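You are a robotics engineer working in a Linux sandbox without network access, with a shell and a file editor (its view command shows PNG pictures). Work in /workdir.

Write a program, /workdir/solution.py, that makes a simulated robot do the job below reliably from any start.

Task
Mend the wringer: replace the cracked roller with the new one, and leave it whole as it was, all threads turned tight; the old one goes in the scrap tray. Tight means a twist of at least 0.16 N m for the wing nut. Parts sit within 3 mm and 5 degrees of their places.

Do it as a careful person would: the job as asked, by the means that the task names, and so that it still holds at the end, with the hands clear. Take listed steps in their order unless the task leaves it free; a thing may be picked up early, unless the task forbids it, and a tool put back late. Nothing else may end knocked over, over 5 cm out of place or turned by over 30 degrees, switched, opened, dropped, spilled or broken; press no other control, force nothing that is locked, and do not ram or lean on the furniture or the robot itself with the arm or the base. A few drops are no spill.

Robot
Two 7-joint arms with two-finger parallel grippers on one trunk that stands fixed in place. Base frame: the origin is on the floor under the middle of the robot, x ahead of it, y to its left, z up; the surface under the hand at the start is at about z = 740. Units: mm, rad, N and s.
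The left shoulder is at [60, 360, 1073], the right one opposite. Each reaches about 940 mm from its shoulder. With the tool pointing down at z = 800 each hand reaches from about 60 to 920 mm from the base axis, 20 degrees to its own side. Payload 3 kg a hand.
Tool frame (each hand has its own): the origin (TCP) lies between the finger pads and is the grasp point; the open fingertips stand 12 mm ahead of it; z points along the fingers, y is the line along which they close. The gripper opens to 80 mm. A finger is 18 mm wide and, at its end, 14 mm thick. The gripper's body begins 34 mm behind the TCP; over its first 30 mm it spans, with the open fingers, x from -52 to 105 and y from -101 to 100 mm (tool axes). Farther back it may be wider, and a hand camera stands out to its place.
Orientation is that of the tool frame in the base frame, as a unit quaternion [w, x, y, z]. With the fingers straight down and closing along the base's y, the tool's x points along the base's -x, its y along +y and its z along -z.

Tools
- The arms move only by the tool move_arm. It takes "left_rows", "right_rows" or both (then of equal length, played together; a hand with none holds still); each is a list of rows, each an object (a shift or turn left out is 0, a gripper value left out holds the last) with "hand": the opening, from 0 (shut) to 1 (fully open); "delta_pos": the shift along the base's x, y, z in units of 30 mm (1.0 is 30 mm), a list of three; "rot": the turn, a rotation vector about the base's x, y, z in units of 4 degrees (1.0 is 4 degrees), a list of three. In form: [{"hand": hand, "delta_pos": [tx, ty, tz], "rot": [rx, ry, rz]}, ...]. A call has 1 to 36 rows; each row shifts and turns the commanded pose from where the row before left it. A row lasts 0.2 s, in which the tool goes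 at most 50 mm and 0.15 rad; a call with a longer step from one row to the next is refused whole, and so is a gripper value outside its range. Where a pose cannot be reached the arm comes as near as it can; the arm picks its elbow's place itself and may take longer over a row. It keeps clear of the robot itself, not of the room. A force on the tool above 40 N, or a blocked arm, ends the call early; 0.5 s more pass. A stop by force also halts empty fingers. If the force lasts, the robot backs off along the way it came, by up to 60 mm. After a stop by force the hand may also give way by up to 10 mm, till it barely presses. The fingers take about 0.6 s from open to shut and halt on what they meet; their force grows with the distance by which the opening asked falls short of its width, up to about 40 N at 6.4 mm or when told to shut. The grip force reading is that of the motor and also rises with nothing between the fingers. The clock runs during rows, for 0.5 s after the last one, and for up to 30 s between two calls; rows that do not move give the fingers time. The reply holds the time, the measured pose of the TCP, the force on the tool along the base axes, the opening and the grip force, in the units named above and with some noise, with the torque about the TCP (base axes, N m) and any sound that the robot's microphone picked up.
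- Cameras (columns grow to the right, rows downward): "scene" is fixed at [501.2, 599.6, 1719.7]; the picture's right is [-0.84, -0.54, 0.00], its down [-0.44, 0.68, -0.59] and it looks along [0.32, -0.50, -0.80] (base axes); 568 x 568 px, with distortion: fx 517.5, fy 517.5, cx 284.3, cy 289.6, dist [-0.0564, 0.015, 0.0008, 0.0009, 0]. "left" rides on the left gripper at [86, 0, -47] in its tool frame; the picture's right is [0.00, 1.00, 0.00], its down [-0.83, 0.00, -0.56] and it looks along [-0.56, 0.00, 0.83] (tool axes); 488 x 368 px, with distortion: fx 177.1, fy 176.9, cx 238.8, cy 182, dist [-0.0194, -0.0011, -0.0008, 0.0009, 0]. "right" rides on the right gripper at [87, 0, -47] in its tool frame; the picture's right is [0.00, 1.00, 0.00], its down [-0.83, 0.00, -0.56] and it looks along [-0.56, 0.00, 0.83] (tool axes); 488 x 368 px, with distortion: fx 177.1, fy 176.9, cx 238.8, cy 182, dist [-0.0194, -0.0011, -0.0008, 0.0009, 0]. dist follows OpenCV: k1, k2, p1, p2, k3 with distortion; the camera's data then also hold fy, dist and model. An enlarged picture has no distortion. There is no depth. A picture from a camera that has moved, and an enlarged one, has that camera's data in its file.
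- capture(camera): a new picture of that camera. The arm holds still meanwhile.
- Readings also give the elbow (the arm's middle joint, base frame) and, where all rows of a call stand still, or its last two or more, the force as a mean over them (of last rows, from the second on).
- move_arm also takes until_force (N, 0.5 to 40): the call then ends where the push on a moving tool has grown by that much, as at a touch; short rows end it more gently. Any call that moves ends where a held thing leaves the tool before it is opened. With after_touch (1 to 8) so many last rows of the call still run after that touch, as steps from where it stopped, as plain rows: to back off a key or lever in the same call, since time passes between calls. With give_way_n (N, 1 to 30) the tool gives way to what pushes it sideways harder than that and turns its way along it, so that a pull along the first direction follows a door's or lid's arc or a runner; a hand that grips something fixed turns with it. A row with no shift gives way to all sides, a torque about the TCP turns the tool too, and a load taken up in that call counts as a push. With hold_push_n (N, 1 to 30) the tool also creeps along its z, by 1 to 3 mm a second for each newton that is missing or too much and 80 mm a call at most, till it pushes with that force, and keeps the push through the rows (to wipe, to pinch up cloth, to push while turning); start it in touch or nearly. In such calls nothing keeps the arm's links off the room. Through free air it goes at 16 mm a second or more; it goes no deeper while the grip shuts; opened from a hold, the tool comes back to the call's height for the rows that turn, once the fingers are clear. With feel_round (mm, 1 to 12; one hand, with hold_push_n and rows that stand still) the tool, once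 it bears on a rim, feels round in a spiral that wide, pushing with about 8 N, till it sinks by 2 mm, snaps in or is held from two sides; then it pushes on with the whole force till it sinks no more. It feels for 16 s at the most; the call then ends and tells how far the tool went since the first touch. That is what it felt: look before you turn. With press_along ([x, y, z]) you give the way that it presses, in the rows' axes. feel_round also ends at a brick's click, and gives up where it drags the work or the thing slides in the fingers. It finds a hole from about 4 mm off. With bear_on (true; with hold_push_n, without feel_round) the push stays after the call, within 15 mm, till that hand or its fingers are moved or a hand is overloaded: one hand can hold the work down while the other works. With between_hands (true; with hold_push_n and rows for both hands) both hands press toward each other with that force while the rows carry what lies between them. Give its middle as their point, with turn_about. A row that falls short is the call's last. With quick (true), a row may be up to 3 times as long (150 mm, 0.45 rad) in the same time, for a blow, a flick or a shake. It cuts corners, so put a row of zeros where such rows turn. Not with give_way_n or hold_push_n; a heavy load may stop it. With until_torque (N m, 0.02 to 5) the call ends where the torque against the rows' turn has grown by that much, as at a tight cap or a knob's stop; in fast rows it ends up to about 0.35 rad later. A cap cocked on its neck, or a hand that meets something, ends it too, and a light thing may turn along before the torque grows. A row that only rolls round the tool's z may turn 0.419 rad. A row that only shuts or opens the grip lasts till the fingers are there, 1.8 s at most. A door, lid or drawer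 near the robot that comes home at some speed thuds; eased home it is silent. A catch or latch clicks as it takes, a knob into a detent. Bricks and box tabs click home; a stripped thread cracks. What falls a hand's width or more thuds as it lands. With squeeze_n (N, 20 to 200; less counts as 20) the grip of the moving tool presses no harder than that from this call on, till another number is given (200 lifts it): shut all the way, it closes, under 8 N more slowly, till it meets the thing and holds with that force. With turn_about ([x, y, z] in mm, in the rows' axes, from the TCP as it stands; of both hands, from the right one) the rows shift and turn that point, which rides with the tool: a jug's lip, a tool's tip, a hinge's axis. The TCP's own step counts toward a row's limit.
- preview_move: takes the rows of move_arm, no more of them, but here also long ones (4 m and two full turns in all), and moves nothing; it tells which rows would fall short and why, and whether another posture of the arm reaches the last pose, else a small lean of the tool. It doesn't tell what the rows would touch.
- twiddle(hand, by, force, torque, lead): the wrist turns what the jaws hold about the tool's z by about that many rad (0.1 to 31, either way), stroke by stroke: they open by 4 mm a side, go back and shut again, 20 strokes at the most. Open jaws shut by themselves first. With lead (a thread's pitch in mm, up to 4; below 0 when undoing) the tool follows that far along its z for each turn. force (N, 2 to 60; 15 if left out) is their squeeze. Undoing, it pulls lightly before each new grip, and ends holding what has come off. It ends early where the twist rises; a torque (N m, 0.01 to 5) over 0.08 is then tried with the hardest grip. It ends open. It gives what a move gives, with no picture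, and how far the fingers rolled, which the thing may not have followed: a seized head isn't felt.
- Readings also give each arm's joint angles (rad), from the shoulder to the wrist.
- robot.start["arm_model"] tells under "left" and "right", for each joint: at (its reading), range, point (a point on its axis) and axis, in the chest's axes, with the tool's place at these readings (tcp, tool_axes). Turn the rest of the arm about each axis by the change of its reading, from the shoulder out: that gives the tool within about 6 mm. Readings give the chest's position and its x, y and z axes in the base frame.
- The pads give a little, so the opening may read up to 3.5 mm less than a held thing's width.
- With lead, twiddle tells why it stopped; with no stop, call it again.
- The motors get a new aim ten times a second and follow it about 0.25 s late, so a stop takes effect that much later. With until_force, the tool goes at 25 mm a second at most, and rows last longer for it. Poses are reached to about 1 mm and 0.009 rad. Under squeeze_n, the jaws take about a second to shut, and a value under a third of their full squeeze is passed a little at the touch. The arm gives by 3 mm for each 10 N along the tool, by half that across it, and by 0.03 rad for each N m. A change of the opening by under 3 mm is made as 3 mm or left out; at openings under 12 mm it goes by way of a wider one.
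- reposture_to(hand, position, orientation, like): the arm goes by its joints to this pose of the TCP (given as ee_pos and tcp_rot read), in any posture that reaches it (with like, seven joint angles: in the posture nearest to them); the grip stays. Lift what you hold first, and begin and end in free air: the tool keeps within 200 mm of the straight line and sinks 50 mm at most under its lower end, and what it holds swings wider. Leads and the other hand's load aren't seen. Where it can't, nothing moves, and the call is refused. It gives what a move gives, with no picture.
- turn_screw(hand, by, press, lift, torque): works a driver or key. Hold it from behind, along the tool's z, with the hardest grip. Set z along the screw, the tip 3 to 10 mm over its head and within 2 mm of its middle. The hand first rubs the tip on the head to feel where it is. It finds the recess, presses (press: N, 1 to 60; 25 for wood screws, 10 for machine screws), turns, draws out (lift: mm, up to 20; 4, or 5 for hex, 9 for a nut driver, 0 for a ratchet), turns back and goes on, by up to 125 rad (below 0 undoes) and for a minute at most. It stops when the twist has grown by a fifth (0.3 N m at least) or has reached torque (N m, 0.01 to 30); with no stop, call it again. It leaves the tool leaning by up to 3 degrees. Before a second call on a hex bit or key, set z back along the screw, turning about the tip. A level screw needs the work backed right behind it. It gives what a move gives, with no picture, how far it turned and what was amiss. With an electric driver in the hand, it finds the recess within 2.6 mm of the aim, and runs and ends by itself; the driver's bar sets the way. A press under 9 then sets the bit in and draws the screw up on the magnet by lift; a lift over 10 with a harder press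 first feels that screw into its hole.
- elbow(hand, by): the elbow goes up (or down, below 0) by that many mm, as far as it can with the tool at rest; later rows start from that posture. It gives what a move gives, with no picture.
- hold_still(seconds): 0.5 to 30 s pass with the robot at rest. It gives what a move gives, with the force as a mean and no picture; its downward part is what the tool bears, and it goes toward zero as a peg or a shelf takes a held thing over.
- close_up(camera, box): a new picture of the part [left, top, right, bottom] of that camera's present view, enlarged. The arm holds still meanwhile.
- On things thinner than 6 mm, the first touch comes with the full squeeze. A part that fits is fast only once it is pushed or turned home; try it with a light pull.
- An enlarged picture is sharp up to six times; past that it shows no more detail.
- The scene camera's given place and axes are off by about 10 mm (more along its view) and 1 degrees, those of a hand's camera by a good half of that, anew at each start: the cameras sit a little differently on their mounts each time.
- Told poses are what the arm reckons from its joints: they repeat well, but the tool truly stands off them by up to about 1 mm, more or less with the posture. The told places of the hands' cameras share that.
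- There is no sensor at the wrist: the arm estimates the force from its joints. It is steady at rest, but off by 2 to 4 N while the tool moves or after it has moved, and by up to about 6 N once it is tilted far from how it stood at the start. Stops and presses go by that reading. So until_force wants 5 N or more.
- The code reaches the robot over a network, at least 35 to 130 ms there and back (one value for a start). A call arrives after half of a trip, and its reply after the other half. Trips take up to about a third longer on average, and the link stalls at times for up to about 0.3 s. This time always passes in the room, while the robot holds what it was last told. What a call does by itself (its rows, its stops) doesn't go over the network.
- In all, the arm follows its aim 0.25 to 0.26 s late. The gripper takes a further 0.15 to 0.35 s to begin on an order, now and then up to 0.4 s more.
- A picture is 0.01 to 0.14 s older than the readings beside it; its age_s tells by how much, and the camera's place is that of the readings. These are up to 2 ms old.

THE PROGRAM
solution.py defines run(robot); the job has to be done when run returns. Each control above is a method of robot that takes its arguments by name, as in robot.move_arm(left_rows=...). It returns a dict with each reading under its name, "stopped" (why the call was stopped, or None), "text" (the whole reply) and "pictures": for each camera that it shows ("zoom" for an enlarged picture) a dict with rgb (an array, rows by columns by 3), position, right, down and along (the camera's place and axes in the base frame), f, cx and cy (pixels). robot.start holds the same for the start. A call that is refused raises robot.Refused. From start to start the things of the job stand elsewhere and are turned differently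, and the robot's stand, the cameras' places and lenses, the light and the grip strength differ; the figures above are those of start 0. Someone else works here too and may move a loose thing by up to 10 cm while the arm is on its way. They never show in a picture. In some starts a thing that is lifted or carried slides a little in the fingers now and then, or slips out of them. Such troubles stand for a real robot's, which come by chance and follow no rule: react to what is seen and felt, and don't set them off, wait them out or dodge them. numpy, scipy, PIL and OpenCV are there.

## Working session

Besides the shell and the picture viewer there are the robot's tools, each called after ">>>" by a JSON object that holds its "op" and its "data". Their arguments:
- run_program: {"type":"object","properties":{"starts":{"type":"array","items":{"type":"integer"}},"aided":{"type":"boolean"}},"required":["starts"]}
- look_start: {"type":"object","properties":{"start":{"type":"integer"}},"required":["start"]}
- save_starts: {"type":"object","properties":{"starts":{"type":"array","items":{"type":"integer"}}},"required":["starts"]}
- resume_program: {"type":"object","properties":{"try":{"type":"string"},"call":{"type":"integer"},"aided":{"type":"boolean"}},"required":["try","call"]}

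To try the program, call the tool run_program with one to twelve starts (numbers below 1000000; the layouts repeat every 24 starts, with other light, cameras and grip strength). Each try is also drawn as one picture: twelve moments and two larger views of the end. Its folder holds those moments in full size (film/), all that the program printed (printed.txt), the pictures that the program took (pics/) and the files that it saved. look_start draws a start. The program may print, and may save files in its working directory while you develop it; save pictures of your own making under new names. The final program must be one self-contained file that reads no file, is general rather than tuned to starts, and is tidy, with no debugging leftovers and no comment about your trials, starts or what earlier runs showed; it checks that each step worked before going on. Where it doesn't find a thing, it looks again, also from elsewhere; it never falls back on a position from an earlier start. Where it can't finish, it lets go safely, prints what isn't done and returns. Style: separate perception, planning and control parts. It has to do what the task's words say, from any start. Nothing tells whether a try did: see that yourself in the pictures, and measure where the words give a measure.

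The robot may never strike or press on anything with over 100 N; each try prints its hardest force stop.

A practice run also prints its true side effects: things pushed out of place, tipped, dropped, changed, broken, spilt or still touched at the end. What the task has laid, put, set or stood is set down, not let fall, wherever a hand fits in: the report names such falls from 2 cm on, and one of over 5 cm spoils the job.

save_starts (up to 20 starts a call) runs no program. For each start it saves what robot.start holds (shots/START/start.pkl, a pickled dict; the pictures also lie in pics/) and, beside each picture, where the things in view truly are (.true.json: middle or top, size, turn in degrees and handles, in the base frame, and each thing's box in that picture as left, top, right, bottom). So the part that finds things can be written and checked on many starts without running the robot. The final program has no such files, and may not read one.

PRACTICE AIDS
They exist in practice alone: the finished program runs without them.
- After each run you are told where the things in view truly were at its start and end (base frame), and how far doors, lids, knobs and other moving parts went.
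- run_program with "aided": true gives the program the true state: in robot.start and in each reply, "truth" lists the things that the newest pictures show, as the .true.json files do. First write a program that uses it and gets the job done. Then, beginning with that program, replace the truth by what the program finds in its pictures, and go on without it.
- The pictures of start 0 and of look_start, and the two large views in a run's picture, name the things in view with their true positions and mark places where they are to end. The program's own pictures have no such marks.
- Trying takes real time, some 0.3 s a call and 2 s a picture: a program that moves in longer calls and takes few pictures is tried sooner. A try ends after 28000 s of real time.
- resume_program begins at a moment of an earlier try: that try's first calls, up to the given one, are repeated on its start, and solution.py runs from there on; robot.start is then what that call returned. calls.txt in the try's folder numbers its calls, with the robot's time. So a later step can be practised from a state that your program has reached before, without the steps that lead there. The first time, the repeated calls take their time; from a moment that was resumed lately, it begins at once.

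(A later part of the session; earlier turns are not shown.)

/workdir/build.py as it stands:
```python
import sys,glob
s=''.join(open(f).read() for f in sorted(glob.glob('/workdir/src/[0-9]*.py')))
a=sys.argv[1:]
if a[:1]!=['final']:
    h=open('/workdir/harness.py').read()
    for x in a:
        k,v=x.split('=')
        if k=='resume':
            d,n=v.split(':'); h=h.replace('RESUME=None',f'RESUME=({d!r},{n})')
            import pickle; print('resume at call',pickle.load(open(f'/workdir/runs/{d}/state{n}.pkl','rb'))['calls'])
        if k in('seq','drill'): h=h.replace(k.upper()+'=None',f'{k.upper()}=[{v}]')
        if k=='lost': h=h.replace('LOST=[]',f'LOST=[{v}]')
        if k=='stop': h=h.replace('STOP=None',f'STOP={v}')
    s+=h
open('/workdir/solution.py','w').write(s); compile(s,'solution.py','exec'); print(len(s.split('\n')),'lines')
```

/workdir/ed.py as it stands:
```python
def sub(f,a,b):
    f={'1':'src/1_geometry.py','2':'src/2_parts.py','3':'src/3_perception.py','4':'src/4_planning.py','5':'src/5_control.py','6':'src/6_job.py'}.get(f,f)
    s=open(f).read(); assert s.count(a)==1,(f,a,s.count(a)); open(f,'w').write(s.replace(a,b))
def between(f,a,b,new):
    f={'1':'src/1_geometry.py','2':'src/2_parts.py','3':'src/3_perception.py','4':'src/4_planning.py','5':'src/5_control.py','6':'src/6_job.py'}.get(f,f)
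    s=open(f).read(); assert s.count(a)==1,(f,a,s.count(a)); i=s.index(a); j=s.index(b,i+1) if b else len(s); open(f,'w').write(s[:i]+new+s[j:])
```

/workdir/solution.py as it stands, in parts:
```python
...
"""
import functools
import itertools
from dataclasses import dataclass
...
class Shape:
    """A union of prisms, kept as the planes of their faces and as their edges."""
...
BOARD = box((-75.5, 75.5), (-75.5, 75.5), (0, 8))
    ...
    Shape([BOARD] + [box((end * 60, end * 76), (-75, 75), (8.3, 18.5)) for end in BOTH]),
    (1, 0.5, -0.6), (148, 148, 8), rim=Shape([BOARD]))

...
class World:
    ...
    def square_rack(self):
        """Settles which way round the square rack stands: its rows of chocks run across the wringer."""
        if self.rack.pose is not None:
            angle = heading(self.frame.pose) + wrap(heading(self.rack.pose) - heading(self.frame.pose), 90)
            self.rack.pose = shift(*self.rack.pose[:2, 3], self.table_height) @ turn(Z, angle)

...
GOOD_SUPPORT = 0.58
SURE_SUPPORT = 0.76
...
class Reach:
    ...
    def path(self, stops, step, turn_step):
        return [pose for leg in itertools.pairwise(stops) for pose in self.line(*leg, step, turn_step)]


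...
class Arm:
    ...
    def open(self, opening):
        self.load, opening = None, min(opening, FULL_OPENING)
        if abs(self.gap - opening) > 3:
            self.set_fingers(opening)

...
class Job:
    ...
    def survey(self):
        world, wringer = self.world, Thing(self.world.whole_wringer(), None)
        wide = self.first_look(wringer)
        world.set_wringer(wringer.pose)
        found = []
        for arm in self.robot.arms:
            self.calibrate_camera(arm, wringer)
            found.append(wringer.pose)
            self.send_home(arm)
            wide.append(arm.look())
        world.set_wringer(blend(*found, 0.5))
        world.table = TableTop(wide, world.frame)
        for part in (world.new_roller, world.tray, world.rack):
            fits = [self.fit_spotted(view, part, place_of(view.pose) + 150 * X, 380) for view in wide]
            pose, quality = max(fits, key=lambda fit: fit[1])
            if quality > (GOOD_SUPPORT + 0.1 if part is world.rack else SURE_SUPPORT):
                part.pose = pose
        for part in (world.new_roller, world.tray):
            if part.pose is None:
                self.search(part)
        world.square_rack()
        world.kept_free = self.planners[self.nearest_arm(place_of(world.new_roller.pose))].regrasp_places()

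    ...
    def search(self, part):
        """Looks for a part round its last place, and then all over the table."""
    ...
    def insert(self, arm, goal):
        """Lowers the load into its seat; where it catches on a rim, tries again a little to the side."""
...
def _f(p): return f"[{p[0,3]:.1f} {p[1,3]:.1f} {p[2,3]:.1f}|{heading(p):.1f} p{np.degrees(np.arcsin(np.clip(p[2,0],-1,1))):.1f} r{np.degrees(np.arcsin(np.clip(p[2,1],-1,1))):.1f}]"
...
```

```bash
cd /workdir; python3 - <<'E'
import sys; sys.path.insert(0,'/workdir')
from ed import *
sub('2',"    (1, 0.5, -0.6), (148, 148, 8), rim=Shape([BOARD]))","    (-1.5, 3.5, -1.5), (148, 148, 8), rim=Shape([BOARD]))")
sub('6',"""            if quality > (GOOD_SUPPORT + 0.1 if part is world.rack else SURE_SUPPORT):
                part.pose = pose
        for part in (world.new_roller, world.tray):
            if part.pose is None:
                self.search(part)
        world.square_rack()
""","""            if quality > SURE_SUPPORT:
                part.pose = pose
        for part in (world.new_roller, world.tray):
            if part.pose is None:
                self.search(part)
        if world.rack.pose is None:
            with contextlib.suppress(Failure):
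                self.search(world.rack)
        world.square_rack()
""")
sub('1',"import functools\n","import contextlib\nimport functools\n")
E
cp -r src old/src_v15; python3 build.py stop=1
# test of the fallback: hide the rack from the wide views in this dev build only
python3 - <<'E'
s=open('/workdir/solution.py').read()
s=s.replace("            if quality > SURE_SUPPORT:\n                part.pose = pose","            if quality > SURE_SUPPORT and part is not world.rack:\n                part.pose = pose")
s=s.replace("        world.square_rack()\n        world.kept_free","        world.square_rack(); print('The rack',None if world.rack.pose is None else _f(world.rack.pose))\n        world.kept_free")
open('/workdir/solution.py','w').write(s)
E
grep -n "The rack" solution.py
```

```text
2361 lines
1661:        world.square_rack(); print('The rack',None if world.rack.pose is None else _f(world.rack.pose))
```

>>> {"op": "run_program", "data": {"starts": [222,220]}}

```text
start 222: the program ran to its end; ended at 77 s after 54 calls; force stops 0; side effects: none; picture: runs/068_start222/film.png
truly, at the start (base frame, mm): new roller middle [737.0, 338.0, 770.0], turned 8.0 degrees; bearing yoke middle [770.0, 50.0, 875.0], turned -90.0 degrees; pressure bar middle [770.0, 50.0, 906.0], turned -90.0 degrees; wing nut middle [770.0, 184.0, 926.0], turned -90.0 degrees; wing nut middle [770.0, -84.0, 926.0], turned -90.0 degrees; cracked roller middle [770.0, 50.0, 844.0], turned -90.0 degrees; scrap top [815.0, -291.0, 744.0], turned -5.0 degrees; wringer crank middle [770.0, 32.0, 797.0], turned to 0.0 degrees (shut 0.0, open 360.0)
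truly, at the end (base frame, mm): new roller middle [737.0, 338.0, 770.0], turned 8.0 degrees; bearing yoke middle [770.0, 50.0, 875.0], turned -90.0 degrees; pressure bar middle [770.0, 50.0, 906.0], turned -90.0 degrees; wing nut middle [770.0, 184.0, 926.0], turned -90.0 degrees; wing nut middle [770.0, -84.0, 926.0], turned -90.0 degrees; cracked roller middle [770.0, 50.0, 844.0], turned -90.0 degrees; scrap top [815.0, -291.0, 744.0], turned -5.0 degrees; leaflet middle [1158.0, 400.0, 873.0], turned -97.0 degrees; wringer crank middle [770.0, 32.0, 797.0], turned to 0.0 degrees (shut 0.0, open 360.0); scrap tray middle [815.0, -291.0, 752.0], turned -5.0 degrees
truly, parts that move: wringer crank turns from 0 (shut) to 360 (open) degrees: 0 at the start, 0 to 0 on the way, 0 at the end
The rack [810.3 368.6 739.8|90.3 p0.0 r0.0]
The wringer is mended.

start 220: the program ran to its end; ended at 76 s after 55 calls; force stops 0; side effects: none; picture: runs/068_start220/film.png
truly, at the start (base frame, mm): new roller middle [848.0, 334.0, 770.0], turned -13.0 degrees; bearing yoke middle [770.0, 0.0, 875.0], turned -90.0 degrees; pressure bar middle [770.0, 0.0, 906.0], turned -90.0 degrees; wing nut middle [770.0, 134.0, 926.0], turned -90.0 degrees; wing nut middle [770.0, -134.0, 926.0], turned -90.0 degrees; cracked roller middle [770.0, 0.0, 844.0], turned -90.0 degrees; scrap top [894.0, -289.0, 744.0], turned 2.0 degrees; wringer crank middle [770.0, -18.0, 797.0], turned to 0.0 degrees (shut 0.0, open 360.0)
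truly, at the end (base frame, mm): new roller middle [848.0, 334.0, 770.0], turned -13.0 degrees; bearing yoke middle [770.0, 0.0, 875.0], turned -90.0 degrees; pressure bar middle [770.0, 0.0, 906.0], turned -90.0 degrees; wing nut middle [770.0, 134.0, 926.0], turned -90.0 degrees; wing nut middle [770.0, -134.0, 926.0], turned -90.0 degrees; cracked roller middle [770.0, 0.0, 844.0], turned -90.0 degrees; scrap top [894.0, -289.0, 744.0], turned 2.0 degrees; wringer crank middle [770.0, -18.0, 797.0], turned to 0.0 degrees (shut 0.0, open 360.0); leaflet middle [1213.0, 301.0, 873.0], turned -84.0 degrees
truly, parts that move: wringer crank turns from 0 (shut) to 360 (open) degrees: 0 at the start, 0 to 0 on the way, 0 at the end
The rack [812.1 319.3 740.2|90.2 p0.0 r0.0]
The wringer is mended.
```

```bash
cd /workdir; python3 build.py
```

```text
2361 lines
```

>>> {"op": "run_program", "data": {"starts": [222,223,224,225,226,227,228,229,230,231,232,233]}}

```text
start 222: the program ran to its end; ended at 1029 s after 574 calls; force stops 0; side effects: none; picture: runs/069_start222/film.png
truly, at the start (base frame, mm): new roller middle [737.0, 338.0, 770.0], turned 8.0 degrees; bearing yoke middle [770.0, 50.0, 875.0], turned -90.0 degrees; pressure bar middle [770.0, 50.0, 906.0], turned -90.0 degrees; wing nut middle [770.0, 184.0, 926.0], turned -90.0 degrees; wing nut middle [770.0, -84.0, 926.0], turned -90.0 degrees; cracked roller middle [770.0, 50.0, 844.0], turned -90.0 degrees; scrap top [815.0, -291.0, 744.0], turned -5.0 degrees; wringer crank middle [770.0, 32.0, 797.0], turned to 0.0 degrees (shut 0.0, open 360.0)
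truly, at the end (base frame, mm): new roller middle [771.0, 50.0, 844.0], turned -90.0 degrees; bearing yoke middle [770.0, 49.0, 875.0], turned -90.0 degrees; pressure bar middle [770.0, 49.0, 906.0], turned -90.0 degrees; wing nut middle [770.0, 184.0, 926.0], turned -4.0 degrees; wing nut middle [770.0, -84.0, 926.0], turned -16.0 degrees; cracked roller middle [814.0, -290.0, 766.0], turned 175.0 degrees; scrap top [813.0, -291.0, 744.0], turned -5.0 degrees; scrap tray middle [813.0, -291.0, 752.0], turned -5.0 degrees
truly, parts that move: wringer crank turns from 0 (shut) to 360 (open) degrees: 0 at the start, -0.1 to 0 on the way, -0.1 at the end
The wringer is mended.

start 223: the program ran to its end; ended at 1022 s after 549 calls; force stops 0; side effects: none; picture: runs/069_start223/film.png
truly, at the start (base frame, mm): new roller middle [635.0, 178.0, 762.0], turned 161.0 degrees; bearing yoke middle [720.0, -50.0, 875.0], turned -90.0 degrees; pressure bar middle [720.0, -50.0, 906.0], turned -90.0 degrees; wing nut middle [720.0, 84.0, 926.0], turned -90.0 degrees; wing nut middle [720.0, -184.0, 926.0], turned -90.0 degrees; cracked roller middle [720.0, -50.0, 844.0], turned -90.0 degrees; scrap top [833.0, -382.0, 744.0], turned 14.0 degrees
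truly, at the end (base frame, mm): new roller middle [719.0, -50.0, 844.0], turned 90.0 degrees; bearing yoke middle [720.0, -49.0, 875.0], turned -90.0 degrees; pressure bar middle [720.0, -50.0, 906.0], turned -90.0 degrees; wing nut middle [720.0, 84.0, 926.0], turned 52.0 degrees; wing nut middle [720.0, -184.0, 926.0], turned -1.0 degrees; cracked roller middle [831.0, -382.0, 766.0], turned -166.0 degrees; scrap top [833.0, -382.0, 744.0], turned 14.0 degrees; scrap tray middle [833.0, -382.0, 752.0], turned 14.0 degrees
truly, parts that move: wringer crank turns from 0 (shut) to 360 (open) degrees: 0 at the start, -0.1 to 0 on the way, -0.1 at the end
The wringer is mended.

start 224: the program ran to its end; ended at 1006 s after 551 calls; force stops 0; side effects: none; picture: runs/069_start224/film.png
truly, at the start (base frame, mm): new roller middle [838.0, 200.0, 762.0], turned 1.0 degrees; bearing yoke middle [720.0, 0.0, 875.0], turned -90.0 degrees; pressure bar middle [720.0, 0.0, 906.0], turned -90.0 degrees; wing nut middle [720.0, 134.0, 926.0], turned -90.0 degrees; wing nut middle [720.0, -134.0, 926.0], turned -90.0 degrees; cracked roller middle [720.0, 0.0, 844.0], turned -90.0 degrees; scrap top [689.0, -325.0, 744.0], turned 11.0 degrees; scrap tray middle [689.0, -325.0, 752.0], turned 11.0 degrees; wringer crank middle [720.0, -18.0, 797.0], turned to 0.0 degrees (shut 0.0, open 360.0)
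truly, at the end (base frame, mm): new roller middle [719.0, 0.0, 844.0], turned 90.0 degrees; bearing yoke middle [721.0, 0.0, 875.0], turned -90.0 degrees; pressure bar middle [720.0, 1.0, 906.0], turned -90.0 degrees; wing nut middle [720.0, 134.0, 926.0], turned 59.0 degrees; wing nut middle [720.0, -134.0, 926.0], turned -19.0 degrees; cracked roller middle [690.0, -327.0, 766.0], turned -169.0 degrees; scrap top [689.0, -325.0, 744.0], turned 11.0 degrees; scrap tray middle [689.0, -325.0, 752.0], turned 11.0 degrees
truly, parts that move: wringer crank turns from 0 (shut) to 360 (open) degrees: 0 at the start, 0 to 0 on the way, 0 at the end
The wringer is mended.

start 225: the program ran to its end; ended at 1072 s after 550 calls; force stops 0; side effects: none; picture: runs/069_start225/film.png
truly, at the start (base frame, mm): new roller middle [711.0, 282.0, 770.0], turned 21.0 degrees; bearing yoke middle [720.0, -50.0, 875.0], turned -90.0 degrees; pressure bar middle [720.0, -50.0, 906.0], turned -90.0 degrees; wing nut middle [720.0, 84.0, 926.0], turned -90.0 degrees; wing nut middle [720.0, -184.0, 926.0], turned -90.0 degrees; cracked roller middle [720.0, -50.0, 844.0], turned -90.0 degrees; scrap top [837.0, -385.0, 744.0], turned -1.0 degrees
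truly, at the end (base frame, mm): new roller middle [721.0, -50.0, 844.0], turned -90.0 degrees; bearing yoke middle [720.0, -49.0, 875.0], turned -90.0 degrees; pressure bar middle [721.0, -50.0, 906.0], turned -90.0 degrees; wing nut middle [720.0, 84.0, 926.0], turned 33.0 degrees; wing nut middle [720.0, -184.0, 926.0], turned -49.0 degrees; cracked roller middle [837.0, -384.0, 766.0], turned -1.0 degrees; scrap top [838.0, -385.0, 744.0], turned -1.0 degrees; scrap tray middle [838.0, -385.0, 752.0], turned -1.0 degrees
truly, parts that move: wringer crank turns from 0 (shut) to 360 (open) degrees: 0 at the start, -0.1 to 0.1 on the way, -0.1 at the end
The wringer is mended.

start 226: the program ran to its end; ended at 1124 s after 591 calls; force stops 0; side effects: none; picture: runs/069_start226/film.png
truly, at the start (base frame, mm): new roller middle [696.0, 404.0, 762.0], turned 78.0 degrees; bearing yoke middle [770.0, 50.0, 875.0], turned -90.0 degrees; pressure bar middle [770.0, 50.0, 906.0], turned -90.0 degrees; wing nut middle [770.0, 184.0, 926.0], turned -90.0 degrees; wing nut middle [770.0, -84.0, 926.0], turned -90.0 degrees; cracked roller middle [770.0, 50.0, 844.0], turned -90.0 degrees; scrap top [820.0, -282.0, 744.0], turned -25.0 degrees
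truly, at the end (base frame, mm): new roller middle [771.0, 49.0, 844.0], turned 90.0 degrees; bearing yoke middle [770.0, 49.0, 875.0], turned -90.0 degrees; pressure bar middle [771.0, 50.0, 906.0], turned -90.0 degrees; wing nut middle [770.0, 184.0, 926.0], turned 13.0 degrees; wing nut middle [770.0, -84.0, 926.0], turned 164.0 degrees; cracked roller middle [820.0, -283.0, 766.0], turned -25.0 degrees; scrap top [820.0, -282.0, 744.0], turned -25.0 degrees; scrap tray middle [820.0, -282.0, 752.0], turned -25.0 degrees
truly, parts that move: wringer crank turns from 0 (shut) to 360 (open) degrees: 0 at the start, -0.3 to 0 on the way, -0.3 at the end
Setback (screw on the right wing nut): the right wing nut slipped out of the fingers.
The wringer is mended.

start 227: the program ran to its end; ended at 1187 s after 637 calls; force stops 0; side effects: none; picture: runs/069_start227/film.png
truly, at the start (base frame, mm): new roller middle [627.0, 331.0, 762.0], turned 107.0 degrees; bearing yoke middle [720.0, 0.0, 875.0], turned -90.0 degrees; pressure bar middle [720.0, 0.0, 906.0], turned -90.0 degrees; wing nut middle [720.0, 134.0, 926.0], turned -90.0 degrees; wing nut middle [720.0, -134.0, 926.0], turned -90.0 degrees; cracked roller middle [720.0, 0.0, 844.0], turned -90.0 degrees; scrap top [706.0, -369.0, 744.0], turned -2.0 degrees; scrap tray middle [706.0, -369.0, 752.0], turned -2.0 degrees
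truly, at the end (base frame, mm): new roller middle [721.0, -1.0, 844.0], turned 90.0 degrees; bearing yoke middle [720.0, 1.0, 875.0], turned -90.0 degrees; pressure bar middle [720.0, 0.0, 906.0], turned -90.0 degrees; wing nut middle [720.0, 134.0, 926.0], turned -29.0 degrees; wing nut middle [720.0, -134.0, 926.0], turned -41.0 degrees; cracked roller middle [706.0, -369.0, 766.0], turned 178.0 degrees; scrap top [706.0, -369.0, 744.0], turned -2.0 degrees; scrap tray middle [706.0, -369.0, 752.0], turned -2.0 degrees
truly, parts that move: wringer crank turns from 0 (shut) to 360 (open) degrees: 0 at the start, 0 to 0 on the way, -0 at the end
Setback (take off the left wing nut): the left wing nut slipped out of the fingers.
Setback (take off the right wing nut): the right wing nut slipped out of the fingers.
Setback (screw on the left wing nut): the thread of the left wing nut did not catch.
Setback (screw on the right wing nut): the right wing nut slipped out of the fingers.
The wringer is mended.

start 228: the program ran to its end; ended at 1123 s after 565 calls; force stops 0; side effects: none; picture: runs/069_start228/film.png
truly, at the start (base frame, mm): new roller middle [850.0, 290.0, 770.0], turned -81.0 degrees; bearing yoke middle [770.0, 50.0, 875.0], turned -90.0 degrees; pressure bar middle [770.0, 50.0, 906.0], turned -90.0 degrees; wing nut middle [770.0, 184.0, 926.0], turned -90.0 degrees; wing nut middle [770.0, -84.0, 926.0], turned -90.0 degrees; cracked roller middle [770.0, 50.0, 844.0], turned -90.0 degrees; scrap top [853.0, -316.0, 744.0], turned -5.0 degrees; wringer crank middle [770.0, 32.0, 797.0], turned to 0.0 degrees (shut 0.0, open 360.0)
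truly, at the end (base frame, mm): new roller middle [771.0, 49.0, 844.0], turned 90.0 degrees; bearing yoke middle [770.0, 49.0, 875.0], turned -90.0 degrees; pressure bar middle [769.0, 50.0, 906.0], turned -90.0 degrees; wing nut middle [770.0, 184.0, 926.0], turned 41.0 degrees; wing nut middle [770.0, -84.0, 926.0], turned -42.0 degrees; cracked roller middle [846.0, -317.0, 766.0], turned -5.0 degrees; scrap top [853.0, -316.0, 744.0], turned -5.0 degrees
truly, parts that move: wringer crank turns from 0 (shut) to 360 (open) degrees: 0 at the start, 0 to 0.4 on the way, 0.4 at the end
The wringer is mended.

start 229: the program ran to its end; ended at 1415 s after 776 calls; force stops 0; side effects: none; picture: runs/069_start229/film.png
truly, at the start (base frame, mm): new roller middle [639.0, 444.0, 767.0], turned 134.0 degrees; bearing yoke middle [720.0, 100.0, 875.0], turned -90.0 degrees; pressure bar middle [720.0, 100.0, 906.0], turned -90.0 degrees; wing nut middle [720.0, 234.0, 926.0], turned -90.0 degrees; wing nut middle [720.0, -34.0, 926.0], turned -90.0 degrees; cracked roller middle [720.0, 100.0, 844.0], turned -90.0 degrees; scrap top [736.0, -223.0, 744.0], turned -14.0 degrees
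truly, at the end (base frame, mm): new roller middle [721.0, 99.0, 844.0], turned 90.0 degrees; bearing yoke middle [720.0, 101.0, 875.0], turned 90.0 degrees; pressure bar middle [719.0, 100.0, 906.0], turned -90.0 degrees; wing nut middle [720.0, 234.0, 926.0], turned 42.0 degrees; wing nut middle [720.0, -34.0, 926.0], turned 13.0 degrees; cracked roller middle [735.0, -223.0, 766.0], turned 165.0 degrees; scrap top [736.0, -223.0, 744.0], turned -14.0 degrees; scrap tray middle [736.0, -223.0, 752.0], turned -14.0 degrees
truly, parts that move: wringer crank turns from 0 (shut) to 360 (open) degrees: 0 at the start, 0 to 0.1 on the way, 0.1 at the end
Setback (fit the bearing yoke): the bearing yoke slipped out of the fingers.
Setback (fit the pressure bar): the pressure bar slipped out of the fingers.
Setback (screw on the left wing nut): the fingers missed the left wing nut.
Setback (screw on the left wing nut): the left wing nut slipped out of the fingers.
The wringer is mended.

start 230: the program ran to its end; ended at 1062 s after 576 calls; force stops 0; side effects: none; picture: runs/069_start230/film.png
truly, at the start (base frame, mm): new roller middle [638.0, 41.0, 762.0], turned 97.0 degrees; bearing yoke middle [720.0, -100.0, 875.0], turned -90.0 degrees; pressure bar middle [720.0, -100.0, 906.0], turned -90.0 degrees; wing nut middle [720.0, 34.0, 926.0], turned -90.0 degrees; wing nut middle [720.0, -234.0, 926.0], turned -90.0 degrees; cracked roller middle [720.0, -100.0, 844.0], turned -90.0 degrees; scrap top [688.0, -405.0, 744.0], turned -16.0 degrees
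truly, at the end (base frame, mm): new roller middle [719.0, -101.0, 844.0], turned 90.0 degrees; bearing yoke middle [721.0, -99.0, 875.0], turned -90.0 degrees; pressure bar middle [720.0, -100.0, 906.0], turned -90.0 degrees; wing nut middle [720.0, 34.0, 926.0], turned 50.0 degrees; wing nut middle [720.0, -234.0, 926.0], turned 164.0 degrees; cracked roller middle [687.0, -407.0, 766.0], turned 163.0 degrees; scrap top [688.0, -405.0, 744.0], turned -16.0 degrees; scrap tray middle [688.0, -405.0, 752.0], turned -16.0 degrees; wringer crank middle [720.0, -118.0, 797.0], turned to -0.2 degrees (shut 0.0, open 360.0)
truly, parts that move: wringer crank turns from 0 (shut) to 360 (open) degrees: 0 at the start, -0.2 to 0 on the way, -0.2 at the end
The wringer is mended.

start 231: the program ran to its end; ended at 1022 s after 561 calls; force stops 0; side effects: none; picture: runs/069_start231/film.png
truly, at the start (base frame, mm): new roller middle [629.0, 483.0, 762.0], turned 73.0 degrees; bearing yoke middle [720.0, 50.0, 875.0], turned -90.0 degrees; pressure bar middle [720.0, 50.0, 906.0], turned -90.0 degrees; wing nut middle [720.0, 184.0, 926.0], turned -90.0 degrees; wing nut middle [720.0, -84.0, 926.0], turned -90.0 degrees; cracked roller middle [720.0, 50.0, 844.0], turned -90.0 degrees; scrap top [841.0, -309.0, 744.0], turned -17.0 degrees
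truly, at the end (base frame, mm): new roller middle [721.0, 51.0, 844.0], turned -90.0 degrees; bearing yoke middle [720.0, 49.0, 875.0], turned -90.0 degrees; pressure bar middle [719.0, 51.0, 906.0], turned -90.0 degrees; wing nut middle [720.0, 184.0, 926.0], turned 37.0 degrees; wing nut middle [720.0, -84.0, 926.0], turned -23.0 degrees; cracked roller middle [841.0, -311.0, 766.0], turned -17.0 degrees; scrap top [841.0, -309.0, 744.0], turned -17.0 degrees
truly, parts that move: wringer crank turns from 0 (shut) to 360 (open) degrees: 0 at the start, -0.6 to 0 on the way, -0.4 at the end
The wringer is mended.

start 232: the program ran to its end; ended at 1005 s after 550 calls; force stops 0; side effects: none; picture: runs/069_start232/film.png
truly, at the start (base frame, mm): new roller middle [725.0, 363.0, 769.0], turned 81.0 degrees; bearing yoke middle [720.0, -50.0, 875.0], turned -90.0 degrees; pressure bar middle [720.0, -50.0, 906.0], turned -90.0 degrees; wing nut middle [720.0, 84.0, 926.0], turned -90.0 degrees; wing nut middle [720.0, -184.0, 926.0], turned -90.0 degrees; cracked roller middle [720.0, -50.0, 844.0], turned -90.0 degrees; scrap top [771.0, -373.0, 744.0], turned 24.0 degrees; wringer crank middle [720.0, -68.0, 797.0], turned to 0.0 degrees (shut 0.0, open 360.0)
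truly, at the end (base frame, mm): new roller middle [721.0, -49.0, 844.0], turned -90.0 degrees; bearing yoke middle [720.0, -49.0, 874.0], turned -90.0 degrees; pressure bar middle [721.0, -49.0, 905.0], turned -90.0 degrees; wing nut middle [720.0, 84.0, 926.0], turned 30.0 degrees; wing nut middle [720.0, -184.0, 926.0], turned -121.0 degrees; cracked roller middle [770.0, -376.0, 766.0], turned -156.0 degrees; scrap top [771.0, -373.0, 744.0], turned 24.0 degrees; scrap tray middle [771.0, -373.0, 752.0], turned 24.0 degrees
truly, parts that move: wringer crank turns from 0 (shut) to 360 (open) degrees: 0 at the start, 0 to 0 on the way, 0 at the end
The wringer is mended.

start 233: the program ran to its end; ended at 1051 s after 569 calls; force stops 0; side effects: none; picture: runs/069_start233/film.png
truly, at the start (base frame, mm): new roller middle [670.0, 128.0, 762.0], turned -7.0 degrees; bearing yoke middle [720.0, -100.0, 875.0], turned -90.0 degrees; pressure bar middle [720.0, -100.0, 906.0], turned -90.0 degrees; wing nut middle [720.0, 34.0, 926.0], turned -90.0 degrees; wing nut middle [720.0, -234.0, 926.0], turned -90.0 degrees; cracked roller middle [720.0, -100.0, 844.0], turned -90.0 degrees; scrap top [712.0, -394.0, 744.0], turned 8.0 degrees; wringer crank middle [720.0, -118.0, 797.0], turned to 0.0 degrees (shut 0.0, open 360.0)
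truly, at the end (base frame, mm): new roller middle [721.0, -100.0, 844.0], turned -90.0 degrees; bearing yoke middle [719.0, -99.0, 875.0], turned -90.0 degrees; pressure bar middle [719.0, -99.0, 906.0], turned 90.0 degrees; wing nut middle [720.0, 34.0, 926.0], turned 26.0 degrees; wing nut middle [720.0, -234.0, 926.0], turned 154.0 degrees; cracked roller middle [712.0, -394.0, 766.0], turned 8.0 degrees; scrap top [713.0, -394.0, 744.0], turned 8.0 degrees; scrap tray middle [713.0, -394.0, 752.0], turned 8.0 degrees; wringer crank middle [720.0, -118.0, 797.0], turned to -0.1 degrees (shut 0.0, open 360.0)
truly, parts that move: wringer crank turns from 0 (shut) to 360 (open) degrees: 0 at the start, -0.1 to 0 on the way, -0.1 at the end
The wringer is mended.
```

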